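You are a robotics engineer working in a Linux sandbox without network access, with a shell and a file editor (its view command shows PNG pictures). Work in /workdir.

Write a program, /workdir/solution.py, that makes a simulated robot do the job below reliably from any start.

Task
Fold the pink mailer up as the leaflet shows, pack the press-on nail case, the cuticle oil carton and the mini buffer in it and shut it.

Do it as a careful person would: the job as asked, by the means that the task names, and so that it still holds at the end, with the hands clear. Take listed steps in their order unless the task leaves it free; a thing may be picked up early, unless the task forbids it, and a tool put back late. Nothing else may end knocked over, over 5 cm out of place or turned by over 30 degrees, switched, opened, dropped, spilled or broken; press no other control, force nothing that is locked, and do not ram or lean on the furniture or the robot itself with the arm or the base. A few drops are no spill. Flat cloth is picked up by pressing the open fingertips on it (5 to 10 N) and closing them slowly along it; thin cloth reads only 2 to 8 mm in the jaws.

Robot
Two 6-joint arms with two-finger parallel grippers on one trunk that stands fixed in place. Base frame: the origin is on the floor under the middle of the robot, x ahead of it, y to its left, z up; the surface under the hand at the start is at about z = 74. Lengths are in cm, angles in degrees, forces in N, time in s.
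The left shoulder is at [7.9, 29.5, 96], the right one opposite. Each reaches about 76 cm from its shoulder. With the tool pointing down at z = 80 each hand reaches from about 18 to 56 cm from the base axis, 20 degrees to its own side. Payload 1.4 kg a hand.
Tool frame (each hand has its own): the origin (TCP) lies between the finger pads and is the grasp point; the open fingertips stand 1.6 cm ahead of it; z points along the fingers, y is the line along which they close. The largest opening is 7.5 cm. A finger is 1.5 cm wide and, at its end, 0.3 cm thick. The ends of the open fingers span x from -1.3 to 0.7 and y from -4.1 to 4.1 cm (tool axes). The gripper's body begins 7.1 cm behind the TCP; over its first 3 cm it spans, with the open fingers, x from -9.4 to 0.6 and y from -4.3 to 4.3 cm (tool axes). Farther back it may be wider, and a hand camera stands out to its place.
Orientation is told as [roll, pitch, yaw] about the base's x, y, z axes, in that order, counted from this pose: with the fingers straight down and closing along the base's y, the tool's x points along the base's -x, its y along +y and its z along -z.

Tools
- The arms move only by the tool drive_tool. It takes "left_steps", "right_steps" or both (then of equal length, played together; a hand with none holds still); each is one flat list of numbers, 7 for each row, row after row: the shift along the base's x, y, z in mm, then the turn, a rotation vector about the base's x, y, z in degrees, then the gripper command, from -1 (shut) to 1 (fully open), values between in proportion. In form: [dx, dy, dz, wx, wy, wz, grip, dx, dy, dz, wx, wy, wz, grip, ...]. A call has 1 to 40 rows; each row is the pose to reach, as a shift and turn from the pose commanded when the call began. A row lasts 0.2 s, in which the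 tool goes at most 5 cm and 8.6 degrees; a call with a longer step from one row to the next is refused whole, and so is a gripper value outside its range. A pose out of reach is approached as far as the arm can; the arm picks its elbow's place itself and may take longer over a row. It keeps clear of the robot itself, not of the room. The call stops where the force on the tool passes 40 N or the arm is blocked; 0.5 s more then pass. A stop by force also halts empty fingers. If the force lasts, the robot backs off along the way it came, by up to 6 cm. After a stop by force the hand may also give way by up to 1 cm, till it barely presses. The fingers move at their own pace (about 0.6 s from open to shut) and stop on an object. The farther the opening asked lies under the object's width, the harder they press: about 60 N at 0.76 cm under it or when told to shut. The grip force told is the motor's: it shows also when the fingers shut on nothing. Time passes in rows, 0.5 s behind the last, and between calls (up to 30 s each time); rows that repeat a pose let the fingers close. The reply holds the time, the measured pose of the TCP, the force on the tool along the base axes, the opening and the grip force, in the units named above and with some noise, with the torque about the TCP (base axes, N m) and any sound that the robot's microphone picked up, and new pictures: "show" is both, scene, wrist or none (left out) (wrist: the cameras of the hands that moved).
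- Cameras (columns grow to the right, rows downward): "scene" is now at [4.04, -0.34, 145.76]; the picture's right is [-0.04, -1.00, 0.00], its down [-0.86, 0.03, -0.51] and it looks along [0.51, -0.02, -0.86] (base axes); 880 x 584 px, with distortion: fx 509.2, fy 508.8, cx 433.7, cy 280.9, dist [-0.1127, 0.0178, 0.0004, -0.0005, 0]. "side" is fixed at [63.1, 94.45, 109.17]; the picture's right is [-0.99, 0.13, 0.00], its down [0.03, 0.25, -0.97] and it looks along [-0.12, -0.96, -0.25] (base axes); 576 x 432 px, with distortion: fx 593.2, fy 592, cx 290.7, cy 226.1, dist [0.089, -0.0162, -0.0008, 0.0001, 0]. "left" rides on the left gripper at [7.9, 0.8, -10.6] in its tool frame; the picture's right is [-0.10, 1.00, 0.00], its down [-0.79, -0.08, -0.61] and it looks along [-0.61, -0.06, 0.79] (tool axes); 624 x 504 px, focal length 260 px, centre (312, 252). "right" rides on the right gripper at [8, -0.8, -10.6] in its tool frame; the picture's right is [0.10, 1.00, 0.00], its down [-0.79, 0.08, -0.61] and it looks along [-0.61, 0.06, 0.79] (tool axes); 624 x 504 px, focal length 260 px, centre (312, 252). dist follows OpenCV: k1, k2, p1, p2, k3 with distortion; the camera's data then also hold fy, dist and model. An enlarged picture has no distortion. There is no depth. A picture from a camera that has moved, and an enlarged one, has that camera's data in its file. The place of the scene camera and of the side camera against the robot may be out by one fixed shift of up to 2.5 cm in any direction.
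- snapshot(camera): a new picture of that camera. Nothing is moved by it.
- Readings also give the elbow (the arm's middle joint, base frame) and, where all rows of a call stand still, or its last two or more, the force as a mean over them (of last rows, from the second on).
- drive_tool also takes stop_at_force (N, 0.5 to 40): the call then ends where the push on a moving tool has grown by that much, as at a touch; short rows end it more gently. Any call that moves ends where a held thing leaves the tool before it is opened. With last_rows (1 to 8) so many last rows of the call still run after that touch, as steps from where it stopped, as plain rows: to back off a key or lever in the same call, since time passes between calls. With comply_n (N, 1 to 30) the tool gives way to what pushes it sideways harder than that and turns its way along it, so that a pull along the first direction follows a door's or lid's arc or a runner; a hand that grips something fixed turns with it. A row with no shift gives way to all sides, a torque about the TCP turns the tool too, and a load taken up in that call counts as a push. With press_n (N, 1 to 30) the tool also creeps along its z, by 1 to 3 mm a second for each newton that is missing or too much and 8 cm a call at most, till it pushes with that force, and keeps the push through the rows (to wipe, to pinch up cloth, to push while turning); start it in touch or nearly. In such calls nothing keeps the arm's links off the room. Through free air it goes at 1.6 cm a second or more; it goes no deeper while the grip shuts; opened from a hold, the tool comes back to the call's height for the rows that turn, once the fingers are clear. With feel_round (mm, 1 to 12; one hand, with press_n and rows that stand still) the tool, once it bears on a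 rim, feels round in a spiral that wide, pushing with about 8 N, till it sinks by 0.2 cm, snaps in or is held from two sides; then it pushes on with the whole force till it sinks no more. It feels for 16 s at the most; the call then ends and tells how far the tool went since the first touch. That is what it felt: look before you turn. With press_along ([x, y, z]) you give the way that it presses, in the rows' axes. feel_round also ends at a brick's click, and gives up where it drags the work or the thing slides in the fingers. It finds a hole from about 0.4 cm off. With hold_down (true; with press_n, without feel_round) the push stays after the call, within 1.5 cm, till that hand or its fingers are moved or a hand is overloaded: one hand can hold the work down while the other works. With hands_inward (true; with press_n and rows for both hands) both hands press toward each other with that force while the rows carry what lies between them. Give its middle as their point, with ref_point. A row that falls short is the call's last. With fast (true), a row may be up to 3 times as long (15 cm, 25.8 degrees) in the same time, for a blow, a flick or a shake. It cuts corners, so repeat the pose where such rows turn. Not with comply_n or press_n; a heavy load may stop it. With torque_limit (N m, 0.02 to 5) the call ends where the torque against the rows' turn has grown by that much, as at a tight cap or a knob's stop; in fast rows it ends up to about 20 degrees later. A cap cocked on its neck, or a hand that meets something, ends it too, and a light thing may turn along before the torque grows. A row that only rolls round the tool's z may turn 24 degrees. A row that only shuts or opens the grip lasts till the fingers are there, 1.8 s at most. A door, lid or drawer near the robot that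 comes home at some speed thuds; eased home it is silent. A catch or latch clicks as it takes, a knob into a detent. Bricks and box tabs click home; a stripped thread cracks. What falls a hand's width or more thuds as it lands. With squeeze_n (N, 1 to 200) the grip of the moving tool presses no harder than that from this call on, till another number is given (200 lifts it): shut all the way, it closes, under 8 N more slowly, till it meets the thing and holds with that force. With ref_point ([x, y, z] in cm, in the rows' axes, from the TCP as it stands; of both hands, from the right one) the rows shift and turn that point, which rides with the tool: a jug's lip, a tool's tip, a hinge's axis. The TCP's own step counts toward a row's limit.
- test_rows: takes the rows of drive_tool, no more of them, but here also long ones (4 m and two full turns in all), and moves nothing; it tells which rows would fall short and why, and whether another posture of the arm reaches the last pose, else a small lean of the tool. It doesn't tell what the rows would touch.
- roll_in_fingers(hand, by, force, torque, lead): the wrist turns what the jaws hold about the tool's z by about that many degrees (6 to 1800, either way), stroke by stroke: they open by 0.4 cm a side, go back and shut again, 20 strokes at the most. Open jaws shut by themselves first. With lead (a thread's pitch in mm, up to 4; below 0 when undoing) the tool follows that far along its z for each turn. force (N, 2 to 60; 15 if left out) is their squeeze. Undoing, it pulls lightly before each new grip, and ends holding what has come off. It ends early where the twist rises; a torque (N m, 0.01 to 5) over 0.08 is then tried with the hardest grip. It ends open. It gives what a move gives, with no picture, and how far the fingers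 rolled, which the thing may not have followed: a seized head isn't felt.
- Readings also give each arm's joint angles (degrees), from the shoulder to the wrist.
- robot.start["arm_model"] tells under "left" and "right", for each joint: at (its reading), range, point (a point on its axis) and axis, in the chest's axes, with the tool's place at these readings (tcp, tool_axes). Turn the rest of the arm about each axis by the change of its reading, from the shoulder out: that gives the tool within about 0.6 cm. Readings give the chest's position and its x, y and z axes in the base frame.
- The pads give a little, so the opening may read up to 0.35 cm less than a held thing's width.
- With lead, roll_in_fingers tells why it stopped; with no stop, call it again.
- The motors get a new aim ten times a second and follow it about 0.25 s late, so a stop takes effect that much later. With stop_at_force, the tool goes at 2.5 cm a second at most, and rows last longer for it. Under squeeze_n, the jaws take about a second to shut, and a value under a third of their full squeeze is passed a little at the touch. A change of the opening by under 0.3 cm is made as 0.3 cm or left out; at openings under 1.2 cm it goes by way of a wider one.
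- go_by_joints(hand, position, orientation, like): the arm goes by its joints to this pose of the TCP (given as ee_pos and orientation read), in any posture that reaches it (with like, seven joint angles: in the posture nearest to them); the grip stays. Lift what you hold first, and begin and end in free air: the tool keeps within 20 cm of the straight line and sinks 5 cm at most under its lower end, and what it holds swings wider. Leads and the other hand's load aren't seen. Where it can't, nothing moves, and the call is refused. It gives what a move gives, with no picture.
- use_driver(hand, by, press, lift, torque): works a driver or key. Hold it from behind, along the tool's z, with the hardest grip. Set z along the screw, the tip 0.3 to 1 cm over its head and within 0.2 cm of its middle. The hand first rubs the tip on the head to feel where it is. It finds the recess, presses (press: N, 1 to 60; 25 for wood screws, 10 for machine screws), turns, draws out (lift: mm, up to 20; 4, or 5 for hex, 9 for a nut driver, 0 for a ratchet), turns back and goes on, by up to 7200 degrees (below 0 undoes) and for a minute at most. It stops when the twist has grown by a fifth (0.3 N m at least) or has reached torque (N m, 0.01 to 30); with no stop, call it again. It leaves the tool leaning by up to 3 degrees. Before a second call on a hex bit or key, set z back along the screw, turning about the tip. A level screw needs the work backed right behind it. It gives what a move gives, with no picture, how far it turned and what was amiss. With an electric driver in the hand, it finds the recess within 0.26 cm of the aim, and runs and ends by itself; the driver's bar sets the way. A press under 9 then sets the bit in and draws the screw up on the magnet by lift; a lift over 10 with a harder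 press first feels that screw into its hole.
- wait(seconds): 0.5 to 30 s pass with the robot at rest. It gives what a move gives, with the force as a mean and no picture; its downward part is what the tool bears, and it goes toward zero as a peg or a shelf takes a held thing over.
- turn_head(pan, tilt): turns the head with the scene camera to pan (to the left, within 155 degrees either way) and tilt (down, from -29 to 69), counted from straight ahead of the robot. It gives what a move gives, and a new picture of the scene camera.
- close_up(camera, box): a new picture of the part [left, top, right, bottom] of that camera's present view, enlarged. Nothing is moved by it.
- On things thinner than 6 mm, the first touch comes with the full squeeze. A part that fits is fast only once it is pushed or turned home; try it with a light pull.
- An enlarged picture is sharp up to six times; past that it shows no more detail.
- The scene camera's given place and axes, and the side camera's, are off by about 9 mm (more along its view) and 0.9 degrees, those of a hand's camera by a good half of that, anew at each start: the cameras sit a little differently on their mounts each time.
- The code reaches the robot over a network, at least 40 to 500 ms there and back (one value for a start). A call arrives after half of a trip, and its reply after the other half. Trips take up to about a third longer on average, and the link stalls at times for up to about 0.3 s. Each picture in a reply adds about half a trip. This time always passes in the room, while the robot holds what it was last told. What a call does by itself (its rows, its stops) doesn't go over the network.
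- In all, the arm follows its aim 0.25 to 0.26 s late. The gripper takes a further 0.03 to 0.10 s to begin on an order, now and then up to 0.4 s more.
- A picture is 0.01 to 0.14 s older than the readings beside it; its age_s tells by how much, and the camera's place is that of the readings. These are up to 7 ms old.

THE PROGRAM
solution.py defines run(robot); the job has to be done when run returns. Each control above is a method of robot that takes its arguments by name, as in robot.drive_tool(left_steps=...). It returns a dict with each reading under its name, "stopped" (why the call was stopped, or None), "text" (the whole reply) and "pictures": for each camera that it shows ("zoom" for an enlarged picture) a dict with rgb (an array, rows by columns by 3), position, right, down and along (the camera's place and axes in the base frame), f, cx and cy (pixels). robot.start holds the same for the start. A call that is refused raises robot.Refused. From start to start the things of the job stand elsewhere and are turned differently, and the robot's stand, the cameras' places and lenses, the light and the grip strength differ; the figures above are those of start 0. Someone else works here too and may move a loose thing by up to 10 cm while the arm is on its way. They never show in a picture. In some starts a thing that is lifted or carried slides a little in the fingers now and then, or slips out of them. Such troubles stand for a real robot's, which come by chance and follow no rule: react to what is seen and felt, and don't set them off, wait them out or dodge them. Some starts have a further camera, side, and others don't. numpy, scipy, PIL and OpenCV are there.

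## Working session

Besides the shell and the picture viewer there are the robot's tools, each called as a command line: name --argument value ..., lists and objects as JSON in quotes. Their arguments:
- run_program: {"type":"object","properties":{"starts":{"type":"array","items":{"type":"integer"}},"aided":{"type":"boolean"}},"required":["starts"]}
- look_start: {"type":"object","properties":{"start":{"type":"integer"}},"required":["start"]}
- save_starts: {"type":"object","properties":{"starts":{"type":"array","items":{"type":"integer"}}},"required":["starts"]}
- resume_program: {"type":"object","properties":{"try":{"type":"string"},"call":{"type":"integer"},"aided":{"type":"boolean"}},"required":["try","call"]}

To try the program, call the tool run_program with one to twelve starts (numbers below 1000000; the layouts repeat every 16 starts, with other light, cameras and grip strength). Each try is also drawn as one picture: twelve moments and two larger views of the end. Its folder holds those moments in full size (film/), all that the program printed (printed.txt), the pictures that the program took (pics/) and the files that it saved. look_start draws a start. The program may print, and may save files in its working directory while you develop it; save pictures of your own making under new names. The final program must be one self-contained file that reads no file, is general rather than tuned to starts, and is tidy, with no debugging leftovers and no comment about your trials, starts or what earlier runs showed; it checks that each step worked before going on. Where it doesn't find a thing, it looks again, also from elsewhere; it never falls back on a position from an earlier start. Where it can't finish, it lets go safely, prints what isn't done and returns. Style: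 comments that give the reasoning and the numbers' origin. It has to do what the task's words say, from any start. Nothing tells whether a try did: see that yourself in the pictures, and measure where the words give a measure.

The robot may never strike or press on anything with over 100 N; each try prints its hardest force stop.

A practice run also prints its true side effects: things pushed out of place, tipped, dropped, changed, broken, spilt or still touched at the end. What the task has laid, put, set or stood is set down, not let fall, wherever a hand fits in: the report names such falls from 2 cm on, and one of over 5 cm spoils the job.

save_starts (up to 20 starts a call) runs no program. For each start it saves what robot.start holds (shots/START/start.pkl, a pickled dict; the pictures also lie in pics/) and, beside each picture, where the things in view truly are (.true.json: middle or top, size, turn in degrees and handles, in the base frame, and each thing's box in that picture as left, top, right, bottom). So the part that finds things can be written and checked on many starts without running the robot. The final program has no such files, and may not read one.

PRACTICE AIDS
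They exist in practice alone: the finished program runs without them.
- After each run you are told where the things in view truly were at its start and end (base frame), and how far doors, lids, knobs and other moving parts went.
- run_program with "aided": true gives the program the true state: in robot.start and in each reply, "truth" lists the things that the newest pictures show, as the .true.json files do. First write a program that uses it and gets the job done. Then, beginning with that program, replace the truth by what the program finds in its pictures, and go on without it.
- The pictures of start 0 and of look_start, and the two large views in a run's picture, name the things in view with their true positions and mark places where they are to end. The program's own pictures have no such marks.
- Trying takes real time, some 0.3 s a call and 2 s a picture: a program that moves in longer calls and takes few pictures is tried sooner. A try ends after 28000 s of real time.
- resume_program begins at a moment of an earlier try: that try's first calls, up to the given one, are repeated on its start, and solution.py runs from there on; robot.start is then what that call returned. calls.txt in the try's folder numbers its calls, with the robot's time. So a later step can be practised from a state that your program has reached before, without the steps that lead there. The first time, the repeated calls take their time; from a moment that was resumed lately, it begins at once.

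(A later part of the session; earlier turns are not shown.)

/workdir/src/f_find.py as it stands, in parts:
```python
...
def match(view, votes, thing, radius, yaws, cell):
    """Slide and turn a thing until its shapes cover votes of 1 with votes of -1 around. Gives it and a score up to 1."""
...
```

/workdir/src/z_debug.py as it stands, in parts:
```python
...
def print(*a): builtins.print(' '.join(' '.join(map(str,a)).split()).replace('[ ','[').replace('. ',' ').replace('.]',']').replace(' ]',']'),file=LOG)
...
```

run_program --starts '[0,1,2,3,4,5,6,7,8,9,10,11]' --aided true

```text
start 0: the program ran to its end; ended at 1306 s after 528 calls; force stops 0; side effects: none; picture: runs/124_start0/film.png
truly, at the start (base frame, cm): pink mailer middle [41.5, -4.1, 74.1], turned -126.0 degrees; press-on nail case middle [64.2, 26.6, 75.2], turned 96.0 degrees; pink mailer inside top [41.8, -4.4, 74.3], turned -126.0 degrees; cuticle oil carton middle [71.4, 27.3, 75.2], turned 96.0 degrees; mini buffer middle [77.0, 27.8, 75.2], turned 96.0 degrees; pink mailer right front ear middle [27.2, -8.8, 74.1], turned to -0.0 degrees (shut 90.0, open 0.0); pink mailer front wall middle [34.1, 1.1, 74.1], turned to 0.0 degrees (shut 90.0, open 0.0); pink mailer right outer wall middle [33.9, -14.7, 74.1], turned to -0.0 degrees (shut 90.0, open 0.0); pink mailer right wall top middle [31.9, -17.5, 74.1], turned to 0.0 degrees (shut 90.0, open 0.0); pink mailer right inner wall middle [29.9, -20.3, 74.1], turned to 0.0 degrees (shut 90.0, open 0.0); pink mailer left front ear middle [41.3, 10.9, 74.1], turned to -0.0 degrees (shut 90.0, open 0.0); pink mailer right back ear middle [41.6, -19.2, 74.1], turned to 0.0 degrees (shut 90.0, open 0.0); pink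 mailer back wall middle [48.8, -9.4, 74.1], turned to -0.0 degrees (shut 90.0, open 0.0); pink mailer left outer wall middle [49.1, 6.4, 74.1], turned to -0.0 degrees (shut 90.0, open 0.0); pink mailer left wall top middle [51.1, 9.3, 74.1], turned to 0.0 degrees (shut 90.0, open 0.0); pink mailer left inner wall middle [53.1, 12.0, 74.1], turned to 0.0 degrees (shut 90.0, open 0.0)
truly, at the end (base frame, cm): pink mailer middle [50.2, -7.6, 75.8], turned -84.0 degrees; press-on nail case middle [64.2, 26.6, 75.2], turned 96.0 degrees; pink mailer inside top [50.7, -7.6, 75.8], turned -84.0 degrees; cuticle oil carton middle [71.4, 27.3, 75.2], turned 96.0 degrees; mini buffer middle [77.0, 27.8, 75.2], turned 96.0 degrees; mailer leaflet middle [62.4, -40.1, 87.3], turned -132.0 degrees; pink mailer right inner wall middle [52.2, -27.4, 75.9], turned to 0.8 degrees (shut 90.0, open 0.0); pink mailer right front ear middle [48.2, -17.3, 80.3], turned to 91.4 degrees (shut 90.0, open 0.0); pink mailer right wall top middle [51.8, -24.0, 75.8], turned to 0.9 degrees (shut 90.0, open 0.0)
truly, parts that move: pink mailer right front ear turns from 90 (shut) to 0 (open) degrees: -0 at the start, -5.5 to 172 on the way, 91.4 at the end; pink mailer front wall turns from 90 (shut) to 0 (open) degrees: 0 at the start, 0 to 137.7 on the way, 76.1 at the end; pink mailer right outer wall turns from 90 (shut) to 0 (open) degrees: -0 at the start, -0 to 6.8 on the way, 0.2 at the end; pink mailer right wall top turns from 90 (shut) to 0 (open) degrees: 0 at the start, 0 to 0.9 on the way, 0.9 at the end; pink mailer right inner wall turns from 90 (shut) to 0 (open) degrees: 0 at the start, 0 to 0.8 on the way, 0.8 at the end; pink mailer left front ear turns from 90 (shut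) to 0 (open) degrees: -0 at the start, -5.5 to 172 on the way, 87.1 at the end; pink mailer right back ear turns from 90 (shut) to 0 (open) degrees: 0 at the start, -4 to 171.6 on the way, 92.9 at the end; pink mailer back wall turns from 90 (shut) to 0 (open) degrees: -0 at the start, -0 to 136.8 on the way, 60.9 at the end
Not done: roll the side walls in, pack the press-on nail case, pack the cuticle oil carton, pack the mini buffer, put the tray back, set the wings square, bend the tuck flap, shut the lid.

start 1: the program ran to its end; ended at 1620 s after 623 calls; force stops 1, the hardest at 55 N; side effects: none; picture: runs/124_start1/film.png
truly, at the start (base frame, cm): pink mailer middle [33.2, -19.2, 74.1], turned -158.0 degrees; press-on nail case middle [62.8, 12.4, 75.2], turned -75.0 degrees; pink mailer inside top [33.4, -19.6, 74.3], turned -158.0 degrees; cuticle oil carton middle [55.8, 10.6, 75.2], turned -75.0 degrees; mini buffer middle [50.4, 9.2, 75.2], turned -75.0 degrees; pink mailer front wall middle [29.9, -10.9, 74.1], turned to 0.0 degrees (shut 90.0, open 0.0); pink mailer back wall middle [36.6, -27.7, 74.1], turned to -0.0 degrees (shut 90.0, open 0.0); pink mailer left outer wall middle [45.3, -14.5, 74.1], turned to -0.0 degrees (shut 90.0, open 0.0); pink mailer left front ear middle [41.2, -6.5, 74.1], turned to -0.0 degrees (shut 90.0, open 0.0); pink mailer left back ear middle [47.8, -23.1, 74.1], turned to 0.0 degrees (shut 90.0, open 0.0); pink mailer left wall top middle [48.6, -13.2, 74.1], turned to 0.0 degrees (shut 90.0, open 0.0); pink mailer right outer wall middle [21.1, -24.0, 74.1], turned to -0.0 degrees (shut 90.0, open 0.0); pink mailer right front ear middle [18.7, -15.4, 74.1], turned to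 -0.0 degrees (shut 90.0, open 0.0); pink mailer right back ear middle [25.3, -32.0, 74.1], turned to 0.0 degrees (shut 90.0, open 0.0); pink mailer left inner wall middle [51.7, -11.9, 74.1], turned to 0.0 degrees (shut 90.0, open 0.0); pink mailer right wall top middle [17.9, -25.3, 74.1], turned to 0.0 degrees (shut 90.0, open 0.0)
truly, at the end (base frame, cm): pink mailer middle [40.6, -9.0, 74.1], turned -92.0 degrees; press-on nail case middle [62.8, 12.4, 75.2], turned -75.0 degrees; pink mailer inside top [41.0, -9.0, 74.3], turned -92.0 degrees; cuticle oil carton middle [55.8, 10.6, 75.2], turned -75.0 degrees; mini buffer middle [50.4, 9.2, 75.2], turned -75.0 degrees; mailer leaflet middle [60.5, -50.1, 87.3], turned -128.0 degrees; pink mailer right inner wall middle [39.9, -28.9, 74.2], turned to -0.0 degrees (shut 90.0, open 0.0); pink mailer right wall top middle [40.0, -25.5, 74.2], turned to -0.0 degrees (shut 90.0, open 0.0); pink mailer right lid wing middle [54.4, -18.2, 82.7], turned to 90.3 degrees (shut 90.0, open 0.0); pink mailer right back ear middle [45.1, -18.6, 78.0], turned to 90.7 degrees (shut 90.0, open 0.0)
truly, parts that move: pink mailer front wall turns from 90 (shut) to 0 (open) degrees: 0 at the start, 0 to 152 on the way, 87.3 at the end; pink mailer back wall turns from 90 (shut) to 0 (open) degrees: -0 at the start, -0 to 138.4 on the way, 65.3 at the end; pink mailer left outer wall turns from 90 (shut) to 0 (open) degrees: -0 at the start, -1.9 to 90.4 on the way, 51.6 at the end; pink mailer left front ear turns from 90 (shut) to 0 (open) degrees: -0 at the start, -47.7 to 168.4 on the way, 88 at the end; pink mailer left back ear turns from 90 (shut) to 0 (open) degrees: 0 at the start, -7.1 to 172 on the way, 85.9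 at the end; pink mailer left wall top turns from 90 (shut) to 0 (open) degrees: 0 at the start, -0.3 to 98.3 on the way, 50.9 at the end; pink mailer right outer wall turns from 90 (shut) to 0 (open) degrees: -0 at the start, -0 to 7.8 on the way, 0 at the end; pink mailer right front ear turns from 90 (shut) to 0 (open) degrees: -0 at the start, -42.6 to 172 on the way, 91.3 at the end
Not done: roll the side walls in, pack the press-on nail case, pack the cuticle oil carton, pack the mini buffer, put the tray back, set the wings square, bend the tuck flap, shut the lid.

start 2: the program ran to its end; ended at 1147 s after 511 calls; force stops 0; side effects: none; picture: runs/124_start2/film.png
truly, at the start (base frame, cm): pink mailer middle [44.9, -24.7, 74.1], turned -71.0 degrees; press-on nail case middle [50.2, 27.5, 75.2], turned -43.0 degrees; pink mailer inside top [45.3, -24.6, 74.3], turned -71.0 degrees; cuticle oil carton middle [45.3, 22.3, 75.2], turned -43.0 degrees; mini buffer middle [41.4, 18.2, 75.2], turned -43.0 degrees; pink mailer left front ear middle [32.5, -16.2, 74.1], turned to -0.0 degrees (shut 90.0, open 0.0); pink mailer left outer wall middle [40.6, -12.4, 74.1], turned to -0.0 degrees (shut 90.0, open 0.0); pink mailer front wall middle [36.4, -27.7, 74.1], turned to 0.0 degrees (shut 90.0, open 0.0); pink mailer left wall top middle [39.5, -9.1, 74.1], turned to 0.0 degrees (shut 90.0, open 0.0); pink mailer left inner wall middle [38.4, -5.9, 74.1], turned to 0.0 degrees (shut 90.0, open 0.0); pink mailer left back ear middle [49.3, -10.3, 74.1], turned to 0.0 degrees (shut 90.0, open 0.0); pink mailer back wall middle [53.5, -21.7, 74.1], turned to -0.0 degrees (shut 90.0, open 0.0); cream order tray middle [46.1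, 23.1, 74.6], turned -43.0 degrees; pink mailer right front ear middle [40.5, -39.1, 74.1], turned to -0.0 degrees (shut 90.0, open 0.0); pink mailer right outer wall middle [49.2, -37.0, 74.1], turned to -0.0 degrees (shut 90.0, open 0.0); pink mailer left lid wing middle [58.3, -8.3, 74.1], turned to 0.0 degrees (shut 90.0, open 0.0)
truly, at the end (base frame, cm): pink mailer middle [38.0, -13.0, 74.2], turned -79.0 degrees; press-on nail case middle [50.2, 27.5, 75.2], turned -43.0 degrees; pink mailer inside top [38.4, -13.0, 74.3], turned -79.0 degrees; cuticle oil carton middle [45.3, 22.3, 75.2], turned -43.0 degrees; mini buffer middle [41.4, 18.2, 75.2], turned -43.0 degrees; pink mailer right inner wall middle [42.0, -32.6, 74.2], turned to 0.0 degrees (shut 90.0, open 0.0); pink mailer right front ear middle [36.0, -23.1, 77.7], turned to 91.8 degrees (shut 90.0, open 0.0); pink mailer right wall top middle [41.3, -29.2, 74.2], turned to -0.0 degrees (shut 90.0, open 0.0); pink mailer right back ear middle [44.7, -21.5, 78.0], turned to 88.0 degrees (shut 90.0, open 0.0); pink mailer right outer wall middle [40.6, -25.8, 74.2], turned to 0.0 degrees (shut 90.0, open 0.0); pink mailer right lid wing middle [53.7, -18.6, 82.6], turned to 93.2 degrees (shut 90.0, open 0.0); cream order tray middle [46.1, 23.1, 74.6], turned -43.0 degrees
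truly, parts that move: pink mailer left front ear turns from 90 (shut) to 0 (open) degrees: -0 at the start, -2.1 to 164.8 on the way, 87.3 at the end; pink mailer left outer wall turns from 90 (shut) to 0 (open) degrees: -0 at the start, -0.1 to 92.6 on the way, 52.7 at the end; pink mailer front wall turns from 90 (shut) to 0 (open) degrees: 0 at the start, 0 to 135.5 on the way, 77 at the end; pink mailer left wall top turns from 90 (shut) to 0 (open) degrees: 0 at the start, -11.9 to 69.4 on the way, 10.7 at the end; pink mailer left inner wall turns from 90 (shut) to 0 (open) degrees: 0 at the start, 0 to 122.4 on the way, 70.8 at the end; pink mailer left back ear turns from 90 (shut) to 0 (open) degrees: 0 at the start, -5.1 to 172 on the way, 94.4 at the end; pink mailer back wall turns from 90 (shut) to 0 (open) degrees: -0 at the start, -0 to 137.4 on the way, 64.6 at the end; pink mailer right front ear turns from 90 (shut) to 0 (open) degrees: -0 at the start, -2.1 to 172 on the way, 91.8 at the end
Not done: roll the side walls in, pack the press-on nail case, pack the cuticle oil carton, pack the mini buffer, put the tray back, set the wings square, bend the tuck flap, shut the lid.

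start 3: the program ran to its end; ended at 1414 s after 603 calls; force stops 0; side effects: none; picture: runs/124_start3/film.png
truly, at the start (base frame, cm): pink mailer middle [39.0, -27.4, 74.1], turned -127.0 degrees; press-on nail case middle [49.9, 13.0, 75.2], turned -179.0 degrees; pink mailer inside top [39.3, -27.7, 74.3], turned -127.0 degrees; cuticle oil carton middle [49.8, 20.2, 75.2], turned -179.0 degrees; mini buffer middle [49.7, 25.8, 75.2], turned -179.0 degrees; pink mailer left front ear middle [39.2, -12.4, 74.1], turned to -0.0 degrees (shut 90.0, open 0.0); pink mailer front wall middle [31.8, -21.9, 74.1], turned to 0.0 degrees (shut 90.0, open 0.0); pink mailer left outer wall middle [46.8, -17.1, 74.1], turned to -0.0 degrees (shut 90.0, open 0.0); pink mailer left wall top middle [49.0, -14.3, 74.1], turned to 0.0 degrees (shut 90.0, open 0.0); pink mailer right front ear middle [24.5, -31.6, 74.1], turned to -0.0 degrees (shut 90.0, open 0.0); pink mailer left inner wall middle [51.0, -11.6, 74.1], turned to 0.0 degrees (shut 90.0, open 0.0); pink mailer right outer wall middle [31.1, -37.8, 74.1], turned to -0.0 degrees (shut 90.0, open 0.0); pink mailer left back ear middle [53.4, -23.2, 74.1], turned to 0.0 degrees (shut 90.0, open 0.0); pink mailer back wall middle [46.2, -32.9, 74.1], turned to -0.0 degrees (shut 90.0, open 0.0); pink mailer right wall top middle [29.0, -40.5, 74.1], turned to 0.0 degrees (shut 90.0, open 0.0); pink mailer right inner wall middle [26.9, -43.3, 74.1], turned to 0.0 degrees (shut 90.0, open 0.0)
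truly, at the end (base frame, cm): pink mailer middle [41.3, -12.5, 74.2], turned -79.0 degrees; press-on nail case middle [51.4, 14.3, 75.2], turned -175.0 degrees; pink mailer inside top [41.7, -12.4, 74.3], turned -79.0 degrees; cuticle oil carton middle [50.8, 21.5, 75.2], turned -175.0 degrees; mini buffer middle [50.3, 27.1, 75.2], turned -175.0 degrees; pink mailer right inner wall middle [45.2, -32.0, 74.2], turned to -0.0 degrees (shut 90.0, open 0.0); pink mailer right front ear middle [38.8, -22.2, 77.8], turned to 101.4 degrees (shut 90.0, open 0.0); pink mailer right wall top middle [44.5, -28.7, 74.2], turned to -0.0 degrees (shut 90.0, open 0.0); pink mailer right back ear middle [48.6, -20.8, 78.1], turned to 88.6 degrees (shut 90.0, open 0.0); pink mailer right outer wall middle [43.8, -25.3, 74.2], turned to 0.4 degrees (shut 90.0, open 0.0)
truly, parts that move: pink mailer left front ear turns from 90 (shut) to 0 (open) degrees: -0 at the start, -9.9 to 169.9 on the way, 70.7 at the end; pink mailer front wall turns from 90 (shut) to 0 (open) degrees: 0 at the start, 0 to 139.9 on the way, 73.3 at the end; pink mailer left outer wall turns from 90 (shut) to 0 (open) degrees: -0 at the start, -3.8 to 92.5 on the way, 29.5 at the end; pink mailer left wall top turns from 90 (shut) to 0 (open) degrees: 0 at the start, -17.9 to 76 on the way, 27.3 at the end; pink mailer right front ear turns from 90 (shut) to 0 (open) degrees: -0 at the start, -9.9 to 172 on the way, 101.4 at the end; pink mailer left inner wall turns from 90 (shut) to 0 (open) degrees: 0 at the start, -1.8 to 122.1 on the way, 46 at the end; pink mailer right outer wall turns from 90 (shut) to 0 (open) degrees: -0 at the start, -0 to 6.2 on the way, 0.4 at the end; pink mailer left back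 ear turns from 90 (shut) to 0 (open) degrees: 0 at the start, -5 to 168 on the way, 97.6 at the end
Not done: roll the side walls in, pack the press-on nail case, pack the cuticle oil carton, pack the mini buffer, put the tray back, set the wings square, bend the tuck flap, shut the lid.

start 4: the program ran to its end; ended at 976 s after 369 calls; force stops 0; side effects: none; picture: runs/124_start4/film.png
truly, at the start (base frame, cm): pink mailer middle [38.7, -20.9, 74.1], turned -82.0 degrees; press-on nail case middle [40.8, 8.5, 75.2], turned 139.0 degrees; pink mailer inside top [39.1, -20.9, 74.3], turned -82.0 degrees; cuticle oil carton middle [45.6, 14.0, 75.2], turned 139.0 degrees; mini buffer middle [49.2, 18.2, 75.2], turned 139.0 degrees; pink mailer left front ear middle [28.2, -10.1, 74.1], turned to -0.0 degrees (shut 90.0, open 0.0); pink mailer front wall middle [29.7, -22.2, 74.1], turned to 0.0 degrees (shut 90.0, open 0.0); pink mailer left outer wall middle [36.9, -8.1, 74.1], turned to -0.0 degrees (shut 90.0, open 0.0); pink mailer left wall top middle [36.4, -4.6, 74.1], turned to 0.0 degrees (shut 90.0, open 0.0); pink mailer left inner wall middle [36.0, -1.2, 74.1], turned to 0.0 degrees (shut 90.0, open 0.0); pink mailer right front ear middle [31.5, -34.2, 74.1], turned to -0.0 degrees (shut 90.0, open 0.0); pink mailer left back ear middle [45.8, -7.7, 74.1], turned to 0.0 degrees (shut 90.0, open 0.0); pink mailer back wall middle [47.6, -19.7, 74.1], turned to -0.0 degrees (shut 90.0, open 0.0); pink mailer right outer wall middle [40.4, -33.8, 74.1], turned to -0.0 degrees (shut 90.0, open 0.0); pink mailer right wall top middle [40.9, -37.3, 74.1], turned to 0.0 degrees (shut 90.0, open 0.0); pink mailer right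 back ear middle [49.1, -31.7, 74.1], turned to 0.0 degrees (shut 90.0, open 0.0)
truly, at the end (base frame, cm): pink mailer middle [39.2, -23.8, 74.2], turned -79.0 degrees; press-on nail case middle [40.7, 8.7, 75.2], turned 138.0 degrees; pink mailer inside top [39.6, -23.7, 74.3], turned -79.0 degrees; cuticle oil carton middle [45.5, 14.1, 75.2], turned 138.0 degrees; mini buffer middle [49.2, 18.3, 75.2], turned 138.0 degrees; pink mailer right front ear middle [37.5, -33.9, 77.4], turned to 88.9 degrees (shut 90.0, open 0.0); pink mailer right back ear middle [47.0, -32.1, 78.1], turned to 87.1 degrees (shut 90.0, open 0.0); pink mailer right inner wall middle [43.1, -43.3, 74.2], turned to -0.0 degrees (shut 90.0, open 0.0); pink mailer right wall top middle [42.5, -40.0, 74.2], turned to -0.0 degrees (shut 90.0, open 0.0); pink mailer right outer wall middle [41.8, -36.6, 74.2], turned to 0.1 degrees (shut 90.0, open 0.0); pink mailer front wall middle [33.1, -25.0, 77.3], turned to 83.5 degrees (shut 90.0, open 0.0); pink mailer right lid wing middle [56.9, -29.1, 79.9], turned to 90.8 degrees (shut 90.0, open 0.0); pink mailer back wall middle [47.1, -22.2, 76.5], turned to 47.4 degrees (shut 90.0, open 0.0)
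truly, parts that move: pink mailer left front ear turns from 90 (shut) to 0 (open) degrees: -0 at the start, -28.2 to 166.5 on the way, 87.5 at the end; pink mailer front wall turns from 90 (shut) to 0 (open) degrees: 0 at the start, 0 to 147.4 on the way, 83.5 at the end; pink mailer left outer wall turns from 90 (shut) to 0 (open) degrees: -0 at the start, -0 to 0.6 on the way, 0.2 at the end; pink mailer left wall top turns from 90 (shut) to 0 (open) degrees: 0 at the start, 0 to 0 on the way, -0 at the end; pink mailer left inner wall turns from 90 (shut) to 0 (open) degrees: 0 at the start, 0 to 0 on the way, 0 at the end; pink mailer right front ear turns from 90 (shut) to 0 (open) degrees: -0 at the start, -28.2 to 170.9 on the way, 88.9 at the end; pink mailer left back ear turns from 90 (shut) to 0 (open) degrees: 0 at the start, -14 to 0.1 on the way, -2.4 at the end; pink mailer back wall turns from 90 (shut) to 0 (open) degrees: -0 at the start, -0 to 142 on the way, 47.4 at the end
Not done: turn the ears in, roll the side walls in, pack the press-on nail case, pack the cuticle oil carton, pack the mini buffer, put the tray back, set the wings square, bend the tuck flap, shut the lid.

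start 5: the program ran to its end; ended at 1964 s after 838 calls; force stops 0; side effects: none; picture: runs/124_start5/film.png
truly, at the start (base frame, cm): pink mailer middle [30.6, -13.9, 74.1], turned -106.0 degrees; press-on nail case middle [59.9, 16.3, 75.2], turned -45.0 degrees; pink mailer inside top [30.9, -14.0, 74.3], turned -106.0 degrees; cuticle oil carton middle [54.8, 11.3, 75.2], turned -45.0 degrees; mini buffer middle [50.8, 7.3, 75.2], turned -45.0 degrees; pink mailer back wall middle [39.3, -16.4, 74.1], turned to -0.0 degrees (shut 90.0, open 0.0); pink mailer left inner wall middle [36.1, 5.2, 74.1], turned to 0.0 degrees (shut 90.0, open 0.0); pink mailer right back ear middle [35.8, -28.0, 74.1], turned to 0.0 degrees (shut 90.0, open 0.0); pink mailer lid middle [47.8, -18.9, 74.1], turned to -0.0 degrees (shut 90.0, open 0.0); pink mailer left back ear middle [42.5, -4.7, 74.1], turned to 0.0 degrees (shut 90.0, open 0.0); pink mailer right outer wall middle [27.0, -26.4, 74.1], turned to -0.0 degrees (shut 90.0, open 0.0); pink mailer left wall top middle [35.1, 2.0, 74.1], turned to 0.0 degrees (shut 90.0, open 0.0); pink mailer front wall middle [21.9, -11.4, 74.1], turned to 0.0 degrees (shut 90.0, open 0.0); pink mailer left outer wall middle [34.2, -1.4, 74.1], turned to -0.0 degrees (shut 90.0, open 0.0); pink mailer right lid wing middle [44.8, -29.5, 74.1], turned to 0.0 degrees (shut 90.0, open 0.0); pink mailer right wall top middle [26.0, -29.7, 74.1], turned to 0.0 degrees (shut 90.0, open 0.0)
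truly, at the end (base frame, cm): pink mailer middle [37.9, 1.6, 74.1], turned -132.0 degrees; press-on nail case middle [39.3, 4.5, 75.1], turned -131.0 degrees; pink mailer inside top [38.2, 1.3, 74.3], turned -132.0 degrees; cuticle oil carton middle [36.4, 7.1, 75.1], turned -132.0 degrees; mini buffer middle [33.4, -0.6, 75.1], turned -43.0 degrees; mailer leaflet middle [47.8, -51.9, 87.3], turned -141.0 degrees
truly, parts that move: pink mailer back wall turns from 90 (shut) to 0 (open) degrees: -0 at the start, -0 to 141.1 on the way, 89.2 at the end; pink mailer left inner wall turns from 90 (shut) to 0 (open) degrees: 0 at the start, 0 to 104.3 on the way, 98 at the end; pink mailer right back ear turns from 90 (shut) to 0 (open) degrees: 0 at the start, -12.9 to 165.8 on the way, 88.3 at the end; pink mailer lid turns from 90 (shut) to 0 (open) degrees: -0 at the start, -121.1 to 20.9 on the way, 1.9 at the end; pink mailer left back ear turns from 90 (shut) to 0 (open) degrees: 0 at the start, -12.9 to 172 on the way, 89.5 at the end; pink mailer right outer wall turns from 90 (shut) to 0 (open) degrees: -0 at the start, -0 to 90.4 on the way, 50.7 at the end; pink mailer left wall top turns from 90 (shut) to 0 (open) degrees: 0 at the start, 0 to 99.2 on the way, 81.2 at the end; pink mailer front wall turns from 90 (shut) to 0 (open) degrees: 0 at the start, 0 to 160.2 on the way, 90.9 at the end
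Not done: shut the lid.

start 6: the program ran to its end; ended at 1441 s after 548 calls; force stops 0; side effects: none; picture: runs/124_start6/film.png
truly, at the start (base frame, cm): pink mailer middle [34.1, -26.3, 74.1], turned -118.0 degrees; press-on nail case middle [66.4, -1.8, 75.2], turned 155.0 degrees; pink mailer inside top [34.5, -26.5, 74.3], turned -118.0 degrees; cuticle oil carton middle [69.5, 4.7, 75.2], turned 155.0 degrees; mini buffer middle [71.9, 9.8, 75.2], turned 155.0 degrees; pink mailer front wall middle [26.2, -22.0, 74.1], turned to 0.0 degrees (shut 90.0, open 0.0); pink mailer back wall middle [42.1, -30.5, 74.1], turned to -0.0 degrees (shut 90.0, open 0.0); pink mailer left front ear middle [32.0, -11.4, 74.1], turned to -0.0 degrees (shut 90.0, open 0.0); pink mailer right front ear middle [20.6, -32.8, 74.1], turned to -0.0 degrees (shut 90.0, open 0.0); pink mailer left outer wall middle [40.3, -14.8, 74.1], turned to -0.0 degrees (shut 90.0, open 0.0); pink mailer right outer wall middle [28.0, -37.7, 74.1], turned to -0.0 degrees (shut 90.0, open 0.0); pink mailer left wall top middle [41.9, -11.7, 74.1], turned to 0.0 degrees (shut 90.0, open 0.0); pink mailer right wall top middle [26.4, -40.8, 74.1], turned to 0.0 degrees (shut 90.0, open 0.0); pink mailer left back ear middle [47.7, -19.8, 74.1], turned to 0.0 degrees (shut 90.0, open 0.0); pink mailer right back ear middle [36.3, -41.2, 74.1], turned to 0.0 degrees (shut 90.0, open 0.0); pink mailer left inner wall middle [43.5, -8.7, 74.1], turned to 0.0 degrees (shut 90.0, open 0.0)
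truly, at the end (base frame, cm): pink mailer middle [39.8, -17.7, 74.1], turned -103.0 degrees; press-on nail case middle [66.4, -1.8, 75.2], turned 155.0 degrees; pink mailer inside top [40.2, -17.8, 74.3], turned -103.0 degrees; cuticle oil carton middle [69.5, 4.7, 75.2], turned 155.0 degrees; mini buffer middle [71.9, 9.8, 75.2], turned 155.0 degrees; pink mailer right lid wing middle [52.2, -29.5, 82.1], turned to 92.5 degrees (shut 90.0, open 0.0); pink mailer right back ear middle [42.6, -28.1, 78.1], turned to 90.6 degrees (shut 90.0, open 0.0); pink mailer right inner wall middle [35.3, -37.1, 74.2], turned to -0.0 degrees (shut 90.0, open 0.0); pink mailer right front ear middle [33.9, -26.0, 77.6], turned to 91.9 degrees (shut 90.0, open 0.0); pink mailer right wall top middle [36.1, -33.8, 74.2], turned to -0.0 degrees (shut 90.0, open 0.0); pink mailer right outer wall middle [36.8, -30.4, 74.2], turned to 0.2 degrees (shut 90.0, open 0.0); mailer leaflet middle [63.6, -56.8, 87.3], turned -138.0 degrees; pink mailer lid middle [54.1, -21.1, 79.7], turned to -60.7 degrees (shut 90.0, open 0.0); pink mailer back wall middle [47.0, -19.4, 76.9], turned to 61.3 degrees (shut 90.0, open 0.0)
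truly, parts that move: pink mailer front wall turns from 90 (shut) to 0 (open) degrees: 0 at the start, 0 to 141.3 on the way, 79.6 at the end; pink mailer back wall turns from 90 (shut) to 0 (open) degrees: -0 at the start, -0 to 134.4 on the way, 61.3 at the end; pink mailer left front ear turns from 90 (shut) to 0 (open) degrees: -0 at the start, -13.1 to 172 on the way, 88.6 at the end; pink mailer right front ear turns from 90 (shut) to 0 (open) degrees: -0 at the start, -13.1 to 172 on the way, 91.9 at the end; pink mailer left outer wall turns from 90 (shut) to 0 (open) degrees: -0 at the start, -0 to 91.2 on the way, 51.9 at the end; pink mailer right outer wall turns from 90 (shut) to 0 (open) degrees: -0 at the start, -0 to 7.1 on the way, 0.2 at the end; pink mailer left wall top turns from 90 (shut) to 0 (open) degrees: 0 at the start, -14.1 to 75.3 on the way, 7.6 at the end; pink mailer right wall top turns from 90 (shut) to 0 (open) degrees: 0 at the start, 0 to 0 on the way, -0 at the end
Not done: roll the side walls in, pack the press-on nail case, pack the cuticle oil carton, pack the mini buffer, put the tray back, set the wings square, bend the tuck flap, shut the lid.

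start 7: the program ran to its end; ended at 1171 s after 449 calls; force stops 0; side effects: none; picture: runs/124_start7/film.png
truly, at the start (base frame, cm): pink mailer middle [44.8, -22.0, 74.1], turned -64.0 degrees; press-on nail case middle [50.6, 17.5, 75.2], turned -28.0 degrees; pink mailer inside top [45.1, -21.9, 74.3], turned -64.0 degrees; cuticle oil carton middle [47.2, 11.1, 75.2], turned -28.0 degrees; mini buffer middle [44.6, 6.2, 75.2], turned -28.0 degrees; pink mailer front wall middle [36.6, -25.9, 74.1], turned to 0.0 degrees (shut 90.0, open 0.0); pink mailer left front ear middle [31.5, -15.0, 74.1], turned to -0.0 degrees (shut 90.0, open 0.0); pink mailer left outer wall middle [39.1, -10.3, 74.1], turned to -0.0 degrees (shut 90.0, open 0.0); pink mailer left wall top middle [37.6, -7.2, 74.1], turned to 0.0 degrees (shut 90.0, open 0.0); pink mailer right front ear middle [41.9, -36.8, 74.1], turned to -0.0 degrees (shut 90.0, open 0.0); pink mailer left inner wall middle [36.2, -4.1, 74.1], turned to 0.0 degrees (shut 90.0, open 0.0); pink mailer back wall middle [52.9, -18.1, 74.1], turned to -0.0 degrees (shut 90.0, open 0.0); pink mailer right outer wall middle [50.4, -33.8, 74.1], turned to -0.0 degrees (shut 90.0, open 0.0); pink mailer left back ear middle [47.6, -7.3, 74.1], turned to 0.0 degrees (shut 90.0, open 0.0); pink mailer right wall top middle [51.9, -36.9, 74.1], turned to 0.0 degrees (shut 90.0, open 0.0); pink mailer right back ear middle [58.0, -29.1, 74.1], turned to 0.0 degrees (shut 90.0, open 0.0)
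truly, at the end (base frame, cm): pink mailer middle [33.5, -18.6, 74.2], turned -82.0 degrees; press-on nail case middle [50.6, 17.9, 75.2], turned -28.0 degrees; pink mailer inside top [33.9, -18.6, 74.3], turned -82.0 degrees; cuticle oil carton middle [47.2, 11.5, 75.2], turned -28.0 degrees; mini buffer middle [44.5, 6.6, 75.2], turned -28.0 degrees; pink mailer right back ear middle [40.9, -27.2, 78.1], turned to 88.9 degrees (shut 90.0, open 0.0); pink mailer right inner wall middle [36.4, -38.3, 74.2], turned to -0.0 degrees (shut 90.0, open 0.0); pink mailer right front ear middle [31.3, -28.6, 77.4], turned to 89.3 degrees (shut 90.0, open 0.0); pink mailer right wall top middle [35.9, -34.9, 74.2], turned to -0.0 degrees (shut 90.0, open 0.0); pink mailer right outer wall middle [35.4, -31.5, 74.2], turned to 0.0 degrees (shut 90.0, open 0.0); pink mailer right lid wing middle [50.9, -24.9, 79.9], turned to 89.6 degrees (shut 90.0, open 0.0); pink mailer front wall middle [27.4, -19.5, 77.3], turned to 84.9 degrees (shut 90.0, open 0.0)
truly, parts that move: pink mailer front wall turns from 90 (shut) to 0 (open) degrees: 0 at the start, 0 to 146.6 on the way, 84.9 at the end; pink mailer left front ear turns from 90 (shut) to 0 (open) degrees: -0 at the start, -26.9 to 84.5 on the way, 48.3 at the end; pink mailer left outer wall turns from 90 (shut) to 0 (open) degrees: -0 at the start, -0 to 1.3 on the way, 0 at the end; pink mailer left wall top turns from 90 (shut) to 0 (open) degrees: 0 at the start, 0 to 0 on the way, 0 at the end; pink mailer right front ear turns from 90 (shut) to 0 (open) degrees: -0 at the start, -26.9 to 171.4 on the way, 89.3 at the end; pink mailer left inner wall turns from 90 (shut) to 0 (open) degrees: 0 at the start, 0 to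 0 on the way, -0 at the end; pink mailer back wall turns from 90 (shut) to 0 (open) degrees: -0 at the start, -0 to 138.5 on the way, 46.7 at the end; pink mailer right outer wall turns from 90 (shut) to 0 (open) degrees: -0 at the start, -0 to 1.3 on the way, 0 at the end
Not done: turn the ears in, roll the side walls in, pack the press-on nail case, pack the cuticle oil carton, pack the mini buffer, put the tray back, set the wings square, bend the tuck flap, shut the lid.

start 8: the program ran to its end; ended at 578 s after 226 calls; force stops 0; side effects: none; picture: runs/124_start8/film.png
truly, at the start (base frame, cm): pink mailer middle [29.9, -25.0, 74.1], turned -107.0 degrees; press-on nail case middle [55.8, 0.0, 75.2], turned 148.0 degrees; pink mailer inside top [30.3, -25.1, 74.3], turned -107.0 degrees; cuticle oil carton middle [59.6, 6.1, 75.2], turned 148.0 degrees; mini buffer middle [62.6, 10.8, 75.2], turned 148.0 degrees; pink mailer back wall middle [38.6, -27.7, 74.1], turned to -0.0 degrees (shut 90.0, open 0.0); pink mailer lid middle [47.1, -30.2, 74.1], turned to -0.0 degrees (shut 90.0, open 0.0); pink mailer right back ear middle [34.9, -39.2, 74.1], turned to 0.0 degrees (shut 90.0, open 0.0); pink mailer left back ear middle [42.0, -16.0, 74.1], turned to 0.0 degrees (shut 90.0, open 0.0); pink mailer right lid wing middle [44.0, -40.8, 74.1], turned to 0.0 degrees (shut 90.0, open 0.0); pink mailer right outer wall middle [26.2, -37.5, 74.1], turned to -0.0 degrees (shut 90.0, open 0.0); pink mailer left inner wall middle [35.7, -6.0, 74.1], turned to 0.0 degrees (shut 90.0, open 0.0); pink mailer left lid wing middle [50.4, -19.7, 74.1], turned to 0.0 degrees (shut 90.0, open 0.0); pink mailer left outer wall middle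 [33.7, -12.6, 74.1], turned to -0.0 degrees (shut 90.0, open 0.0); pink mailer right wall top middle [25.1, -40.8, 74.1], turned to 0.0 degrees (shut 90.0, open 0.0); pink mailer front wall middle [21.3, -22.4, 74.1], turned to 0.0 degrees (shut 90.0, open 0.0)
truly, at the end (base frame, cm): pink mailer middle [38.7, -16.8, 74.1], turned -170.0 degrees; press-on nail case middle [56.0, 0.4, 75.2], turned 149.0 degrees; pink mailer inside top [38.7, -17.2, 74.3], turned -170.0 degrees; cuticle oil carton middle [59.7, 6.6, 75.2], turned 149.0 degrees; mini buffer middle [62.7, 11.4, 75.2], turned 149.0 degrees; pink mailer right lid wing middle [32.7, -33.0, 81.8], turned to 90.1 degrees (shut 90.0, open 0.0); pink mailer tuck flap middle [42.8, -39.7, 79.1], turned to 0.2 degrees (shut 90.0, open 0.0); mailer leaflet middle [50.1, -57.5, 87.3], turned -140.0 degrees; pink mailer lid middle [41.3, -31.3, 79.4], turned to -62.5 degrees (shut 90.0, open 0.0); pink mailer left lid wing middle [49.9, -29.9, 81.7], turned to 89.4 degrees (shut 90.0, open 0.0); pink mailer back wall middle [40.0, -24.1, 76.9], turned to 60.4 degrees (shut 90.0, open 0.0); pink mailer right back ear middle [28.1, -26.4, 76.6], turned to -5.7 degrees (shut 90.0, open 0.0); pink mailer left back ear middle [51.9, -22.1, 76.6], turned to -5.7 degrees (shut 90.0, open 0.0)
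truly, parts that move: pink mailer back wall turns from 90 (shut) to 0 (open) degrees: -0 at the start, -0 to 143.8 on the way, 60.4 at the end; pink mailer lid turns from 90 (shut) to 0 (open) degrees: -0 at the start, -122.6 to 5 on the way, -62.5 at the end; pink mailer right back ear turns from 90 (shut) to 0 (open) degrees: 0 at the start, -19.2 to 0.1 on the way, -5.7 at the end; pink mailer left back ear turns from 90 (shut) to 0 (open) degrees: 0 at the start, -19.2 to 0.1 on the way, -5.7 at the end; pink mailer right lid wing turns from 90 (shut) to 0 (open) degrees: 0 at the start, 0 to 172 on the way, 90.1 at the end; pink mailer right outer wall turns from 90 (shut) to 0 (open) degrees: -0 at the start, -0 to 1.4 on the way, 0 at the end; pink mailer left inner wall turns from 90 (shut) to 0 (open) degrees: 0 at the start, 0 to 0 on the way, 0 at the end; pink mailer left lid wing turns from 90 (shut) to 0 (open) degrees: 0 at the start, 0 to 172 on the way, 89.4 at the end
Not done: raise the front wall, turn the ears in, roll the side walls in, pack the press-on nail case, pack the cuticle oil carton, pack the mini buffer, put the tray back, set the wings square, bend the tuck flap, shut the lid.

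start 9: the program ran to its end; ended at 951 s after 350 calls; force stops 0; side effects: none; picture: runs/124_start9/film.png
truly, at the start (base frame, cm): pink mailer middle [48.3, -21.2, 74.1], turned -88.0 degrees; press-on nail case middle [44.1, 24.9, 75.2], turned 4.0 degrees; pink mailer inside top [48.7, -21.2, 74.3], turned -88.0 degrees; cuticle oil carton middle [44.6, 17.7, 75.2], turned 4.0 degrees; mini buffer middle [45.0, 12.2, 75.2], turned 4.0 degrees; pink mailer left front ear middle [39.0, -9.4, 74.1], turned to -0.0 degrees (shut 90.0, open 0.0); pink mailer front wall middle [39.2, -21.5, 74.1], turned to 0.0 degrees (shut 90.0, open 0.0); pink mailer left outer wall middle [47.9, -8.2, 74.1], turned to -0.0 degrees (shut 90.0, open 0.0); pink mailer left wall top middle [47.8, -4.7, 74.1], turned to 0.0 degrees (shut 90.0, open 0.0); pink mailer left inner wall middle [47.6, -1.3, 74.1], turned to 0.0 degrees (shut 90.0, open 0.0); pink mailer right front ear middle [39.7, -33.6, 74.1], turned to -0.0 degrees (shut 90.0, open 0.0); pink mailer left back ear middle [56.8, -8.8, 74.1], turned to 0.0 degrees (shut 90.0, open 0.0); pink mailer back wall middle [57.3, -20.9, 74.1], turned to -0.0 degrees (shut 90.0, open 0.0); pink mailer right outer wall middle [48.7, -34.2, 74.1], turned to -0.0 degrees (shut 90.0, open 0.0); pink mailer right wall top middle [48.8, -37.7, 74.1], turned to 0.0 degrees (shut 90.0, open 0.0); pink mailer right back ear middle [57.5, -33.1, 74.1], turned to 0.0 degrees (shut 90.0, open 0.0)
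truly, at the end (base frame, cm): pink mailer middle [39.8, -12.6, 74.2], turned -60.0 degrees; press-on nail case middle [44.1, 24.9, 75.2], turned 4.0 degrees; pink mailer inside top [40.2, -12.4, 74.3], turned -60.0 degrees; cuticle oil carton middle [44.6, 17.7, 75.2], turned 4.0 degrees; mini buffer middle [45.0, 12.2, 75.2], turned 4.0 degrees; pink mailer right front ear middle [41.8, -22.4, 77.1], turned to 90.9 degrees (shut 90.0, open 0.0); pink mailer right inner wall middle [49.8, -29.8, 74.2], turned to 0.0 degrees (shut 90.0, open 0.0); pink mailer right wall top middle [48.1, -26.9, 74.2], turned to 0.1 degrees (shut 90.0, open 0.0); pink mailer right outer wall middle [46.4, -23.9, 74.2], turned to 0.0 degrees (shut 90.0, open 0.0)
truly, parts that move: pink mailer left front ear turns from 90 (shut) to 0 (open) degrees: -0 at the start, -75.3 to 172 on the way, 94.9 at the end; pink mailer front wall turns from 90 (shut) to 0 (open) degrees: 0 at the start, 0 to 160.4 on the way, 91.3 at the end; pink mailer left outer wall turns from 90 (shut) to 0 (open) degrees: -0 at the start, -0 to 1.3 on the way, 0 at the end; pink mailer left wall top turns from 90 (shut) to 0 (open) degrees: 0 at the start, 0 to 0 on the way, -0 at the end; pink mailer left inner wall turns from 90 (shut) to 0 (open) degrees: 0 at the start, 0 to 0 on the way, -0 at the end; pink mailer right front ear turns from 90 (shut) to 0 (open) degrees: -0 at the start, -75.3 to 170.9 on the way, 90.9 at the end; pink mailer left back ear turns from 90 (shut) to 0 (open) degrees: 0 at the start, -1 to 0.1 on the way, -0.9 at the end; pink mailer back wall turns from 90 (shut) to 0 (open) degrees: -0 at the start, -0 to 137 on the way, 47.4 at the end
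Not done: turn the ears in, roll the side walls in, pack the press-on nail case, pack the cuticle oil carton, pack the mini buffer, put the tray back, set the wings square, bend the tuck flap, shut the lid.

start 10: the program ran to its end; ended at 733 s after 257 calls; force stops 0; side effects: none; picture: runs/124_start10/film.png
truly, at the start (base frame, cm): pink mailer middle [25.9, -19.2, 74.1], turned -151.0 degrees; press-on nail case middle [57.7, 4.3, 75.2], turned -153.0 degrees; pink mailer inside top [26.1, -19.5, 74.3], turned -151.0 degrees; cuticle oil carton middle [54.5, 10.7, 75.2], turned -153.0 degrees; mini buffer middle [52.0, 15.7, 75.2], turned -153.0 degrees; pink mailer left back ear middle [40.8, -21.0, 74.1], turned to 0.0 degrees (shut 90.0, open 0.0); pink mailer left outer wall middle [37.2, -12.8, 74.1], turned to -0.0 degrees (shut 90.0, open 0.0); pink mailer left wall top middle [40.3, -11.1, 74.1], turned to 0.0 degrees (shut 90.0, open 0.0); pink mailer left inner wall middle [43.2, -9.4, 74.1], turned to 0.0 degrees (shut 90.0, open 0.0); pink mailer back wall middle [30.3, -27.1, 74.1], turned to -0.0 degrees (shut 90.0, open 0.0); pink mailer left lid wing middle [44.3, -29.5, 74.1], turned to 0.0 degrees (shut 90.0, open 0.0); pink mailer left front ear middle [32.1, -5.5, 74.1], turned to -0.0 degrees (shut 90.0, open 0.0); pink mailer lid middle [34.7, -34.8, 74.1], turned to -0.0 degrees (shut 90.0, open 0.0); pink mailer front wall middle [21.5, -11.3, 74.1], turned to 0.0 degrees (shut 90.0, open 0.0); pink mailer right back ear middle [19.7, -32.9, 74.1], turned to 0.0 degrees (shut 90.0, open 0.0); pink mailer tuck flap middle [38.8, -42.2, 74.1], turned to -0.0 degrees (shut 90.0, open 0.0)
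truly, at the end (base frame, cm): pink mailer middle [32.9, -17.2, 74.1], turned -140.0 degrees; press-on nail case middle [57.7, 4.3, 75.2], turned -153.0 degrees; pink mailer inside top [33.2, -17.5, 74.3], turned -140.0 degrees; cuticle oil carton middle [54.5, 10.7, 75.2], turned -153.0 degrees; mini buffer middle [52.0, 15.7, 75.2], turned -153.0 degrees; pink mailer right lid wing middle [35.9, -34.2, 81.4], turned to 93.0 degrees (shut 90.0, open 0.0); mailer leaflet middle [49.9, -54.9, 87.3], turned -139.0 degrees; pink mailer tuck flap middle [47.8, -35.1, 78.4], turned to 0.4 degrees (shut 90.0, open 0.0); pink mailer lid middle [42.3, -28.5, 79.1], turned to -65.4 degrees (shut 90.0, open 0.0); pink mailer left lid wing middle [49.1, -23.3, 81.4], turned to 94.7 degrees (shut 90.0, open 0.0); pink mailer right back ear middle [28.4, -30.7, 76.7], turned to -2.1 degrees (shut 90.0, open 0.0); pink mailer back wall middle [37.7, -22.9, 76.9], turned to 60.3 degrees (shut 90.0, open 0.0)
truly, parts that move: pink mailer left back ear turns from 90 (shut) to 0 (open) degrees: 0 at the start, -15.1 to 0.2 on the way, -2.1 at the end; pink mailer left outer wall turns from 90 (shut) to 0 (open) degrees: -0 at the start, -0 to 1.6 on the way, 0 at the end; pink mailer left wall top turns from 90 (shut) to 0 (open) degrees: 0 at the start, 0 to 0 on the way, 0 at the end; pink mailer left inner wall turns from 90 (shut) to 0 (open) degrees: 0 at the start, 0 to 0 on the way, -0 at the end; pink mailer back wall turns from 90 (shut) to 0 (open) degrees: -0 at the start, -0 to 142.2 on the way, 60.3 at the end; pink mailer left lid wing turns from 90 (shut) to 0 (open) degrees: 0 at the start, 0 to 172 on the way, 94.7 at the end; pink mailer left front ear turns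 from 90 (shut) to 0 (open) degrees: -0 at the start, -0 to -0 on the way, 0 at the end; pink mailer lid turns from 90 (shut) to 0 (open) degrees: -0 at the start, -120.7 to 2.3 on the way, -65.4 at the end
Not done: raise the front wall, turn the ears in, roll the side walls in, pack the press-on nail case, pack the cuticle oil carton, pack the mini buffer, put the tray back, set the wings square, bend the tuck flap, shut the lid.

start 11: the program ran to its end; ended at 570 s after 178 calls; force stops 0; side effects: none; picture: runs/124_start11/film.png
truly, at the start (base frame, cm): pink mailer middle [28.8, -9.6, 74.1], turned -161.0 degrees; press-on nail case middle [64.1, 13.7, 75.2], turned -20.0 degrees; pink mailer inside top [28.9, -10.0, 74.3], turned -161.0 degrees; cuticle oil carton middle [61.6, 6.9, 75.2], turned -20.0 degrees; mini buffer middle [59.6, 1.7, 75.2], turned -20.0 degrees; pink mailer back wall middle [31.7, -18.2, 74.1], turned to -0.0 degrees (shut 90.0, open 0.0); pink mailer left outer wall middle [41.1, -5.5, 74.1], turned to -0.0 degrees (shut 90.0, open 0.0); pink mailer front wall middle [25.9, -1.1, 74.1], turned to 0.0 degrees (shut 90.0, open 0.0); pink mailer left back ear middle [43.1, -14.2, 74.1], turned to 0.0 degrees (shut 90.0, open 0.0); pink mailer right outer wall middle [16.5, -13.8, 74.1], turned to -0.0 degrees (shut 90.0, open 0.0); pink mailer right back ear middle [20.1, -21.9, 74.1], turned to 0.0 degrees (shut 90.0, open 0.0); pink mailer left wall top middle [44.4, -4.4, 74.1], turned to 0.0 degrees (shut 90.0, open 0.0); pink mailer lid middle [34.5, -26.6, 74.1], turned to -0.0 degrees (shut 90.0, open 0.0); pink mailer left front ear middle [37.4, 2.7, 74.1], turned to -0.0 degrees (shut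 90.0, open 0.0); pink mailer right front ear middle [14.5, -5.0, 74.1], turned to -0.0 degrees (shut 90.0, open 0.0); pink mailer left lid wing middle [45.0, -23.2, 74.1], turned to 0.0 degrees (shut 90.0, open 0.0)
truly, at the end (base frame, cm): pink mailer middle [31.3, -3.9, 74.2], turned 174.0 degrees; press-on nail case middle [66.0, 14.6, 75.2], turned -25.0 degrees; pink mailer inside top [31.3, -4.3, 74.3], turned 174.0 degrees; cuticle oil carton middle [62.9, 8.1, 75.2], turned -25.0 degrees; mini buffer middle [60.5, 3.1, 75.2], turned -25.0 degrees; mailer leaflet middle [49.0, -50.2, 87.3], turned -150.0 degrees; pink mailer tuck flap middle [28.5, -30.2, 74.2], turned to 0.0 degrees (shut 90.0, open 0.0); pink mailer left lid wing middle [40.2, -23.0, 75.0], turned to 20.3 degrees (shut 90.0, open 0.0)
truly, parts that move: pink mailer back wall turns from 90 (shut) to 0 (open) degrees: -0 at the start, -0 to -0 on the way, -0 at the end; pink mailer left outer wall turns from 90 (shut) to 0 (open) degrees: -0 at the start, -0 to 0.1 on the way, 0 at the end; pink mailer front wall turns from 90 (shut) to 0 (open) degrees: 0 at the start, 0 to 0.1 on the way, 0 at the end; pink mailer left back ear turns from 90 (shut) to 0 (open) degrees: 0 at the start, 0 to 0.1 on the way, 0.1 at the end; pink mailer right outer wall turns from 90 (shut) to 0 (open) degrees: -0 at the start, -0 to 0.2 on the way, 0 at the end; pink mailer right back ear turns from 90 (shut) to 0 (open) degrees: 0 at the start, 0 to 0.1 on the way, 0.1 at the end; pink mailer left wall top turns from 90 (shut) to 0 (open) degrees: 0 at the start, 0 to 0.1 on the way, 0.1 at the end; pink mailer lid turns from 90 (shut) to 0 (open) degrees: -0 at the start, -0 to -0 on the way, 0 at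 the end
Not done: bend the wings, raise the back wall, raise the front wall, turn the ears in, roll the side walls in, pack the press-on nail case, pack the cuticle oil carton, pack the mini buffer, put the tray back, set the wings square, bend the tuck flap, shut the lid.
```

```bash
cd /workdir/runs; cat > /workdir/src/ov <<'EOF'
#!/usr/bin/env python3
import sys,re,glob
for run in sys.argv[1:]:
  for d in sorted(glob.glob(f'/workdir/runs/{run}*'),key=lambda d:int(d.split('start')[1])):
    o=[]
    for l in open(d+'/log.txt'):
        m=re.match(r'== (\d+) (.*) \(',l)
        if m:
            w=m[2].split(); k={'find':'find','bend':w[2] if len(w)>2 else '','raise':w[2] if len(w)>2 else '','turn':'ear','roll':'side','pack':w[-1],'put':'tray','set':'sq','shut':'lid'}.get(w[0],w[0]); o.append(f'{k}@{m[1]}')
        elif l.startswith(('Trying','While','CRASH')): o.append('!['+l.split(': ',1)[-1].strip().replace('the ','')[:60]+']')
    print(d.split('/')[-1][4:]+':',' '.join(o))
EOF
chmod +x /workdir/src/ov; /workdir/src/ov 124
```

```text
start0: find@0 wings@3 wings@38 wings@84 wings@107 back@135 front@180 front@226 ![left hand stopped: stopped in row 4 (left hand): held thing ] ear@279 ear@326 ear@364 ear@400 side@417 ![left hand stopped: stopped in row 2 (left hand): held thing ] ![mailer does not look as it should.] ![mailer does not look as it should.] ![mailer does not look as it should.] side@477 ![right hand does not see mailer where it was.] ![mailer does not look as it should.] ![mailer does not look as it should.] ![mailer does not look as it should.] side@492 ![right hand does not see mailer where it was.] ![mailer does not look as it should.] ![mailer does not look as it should.] ![mailer does not look as it should.] side@507 ![right hand does not see mailer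 where it was.] ![mailer does not look as it should.] ![mailer does not look as it should.] ![mailer does not look as it should.] ![mailer does not look as it should.] ![mailer does not look as it should.] ![mailer does not look as it should.]
start1: find@0 wings@3 ![left hand fell short: arm would meet robot's body.] wings@49 ![hands have no room.] wings@113 wings@148 back@206 front@253 ![right hand stopped: stopped in row 1 (right hand): force on ] front@287 front@320 ear@363 ear@400 ear@417 ear@446 side@485 side@538 side@552 side@566 ![left hand does not see mailer where it was.] side@588 ![left hand does not see mailer where it was.] side@599 ![left hand does not see mailer where it was.] side@610 ![left hand does not see mailer where it was.]
start2: find@0 wings@3 wings@64 back@114 front@147 front@183 front@210 ear@228 ear@265 ear@282 ear@309 side@348 side@399 side@436 side@473 ![outer wall did not rise.]
start3: find@0 wings@3 wings@71 back@137 ![left hand fell short: arm would meet other arm.] front@197 front@230 ![left hand stopped: stopped in row 5 (left hand): held thing ] ear@272 ear@312 ear@328 ear@342 ear@367 side@417 side@471 side@510 side@548 ![left hand stopped: stopped in row 6 (left hand): held thing ] ear@587 ![hands have no room.]
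start4: find@0 wings@3 wings@57 back@104 front@148 ![left hand does not see mailer where it was.] front@199 front@232 ear@262 ear@298 ear@315 ear@344 ![hands have no room.] ear@361 ![hands have no room.] ear@363 ![hands have no room.] ear@365 ![hands have no room.]
start5: find@0 wings@3 wings@56 wings@75 back@124 front@167 front@199 ear@238 ![jaws did not get over card.] ear@254 ear@290 ear@308 ![right hand does not see mailer where it was.] ear@341 ear@367 side@384 side@446 side@458 side@519 side@531 case@543 carton@572 buffer@603 sq@630 sq@645 sq@680 tuck@700 lid@736 lid@769 ![mailer does not look as it should.] ![mailer does not look as it should.] ![mailer does not look as it should.] ![mailer does not look as it should.] lid@787 ![lid did not go down.] ![mailer does not look as it should.] ![mailer does not look as it should.] ![mailer does not look as it should.] lid@825 ![right hand does not see mailer where it was.]
start6: find@0 wings@3 wings@67 back@117 ![left hand fell short: arm would meet other arm.] front@172 front@215 ear@243 ear@280 ear@297 ear@323 side@376 side@439 side@475 side@512
start7: find@0 wings@3 ![hands have no room.] wings@75 wings@121 wings@165 back@194 front@240 front@273 front@314 ear@333 ear@370 ear@387 ear@425 ![hands have no room.] ear@441 ![hands have no room.] ear@443 ![hands have no room.] ear@445 ![hands have no room.]
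start8: find@0 wings@3 wings@66 back@113 front@159 ![left hand found no free way.] front@161 ![left hand found no free way.] front@163 ![left hand found no free way.] front@165
start9: find@0 wings@3 wings@60 back@110 front@154 front@188 ear@227 ear@278 ear@295 ear@325 ![hands have no room.] ear@342 ![hands have no room.] ear@344 ![hands have no room.] ear@346 ![hands have no room.]
start10: find@0 wings@3 wings@58 back@108 ![hands have no room.] back@136 front@179 ![left hand found no free way.] front@181 ![left hand found no free way.] front@183 front@224
start11: find@0 wings@3 ![hands have no room.] wings@94 ![right hand found no free way.] wings@148 ![right hand found no free way.] wings@162 ![right hand found no free way.]
```

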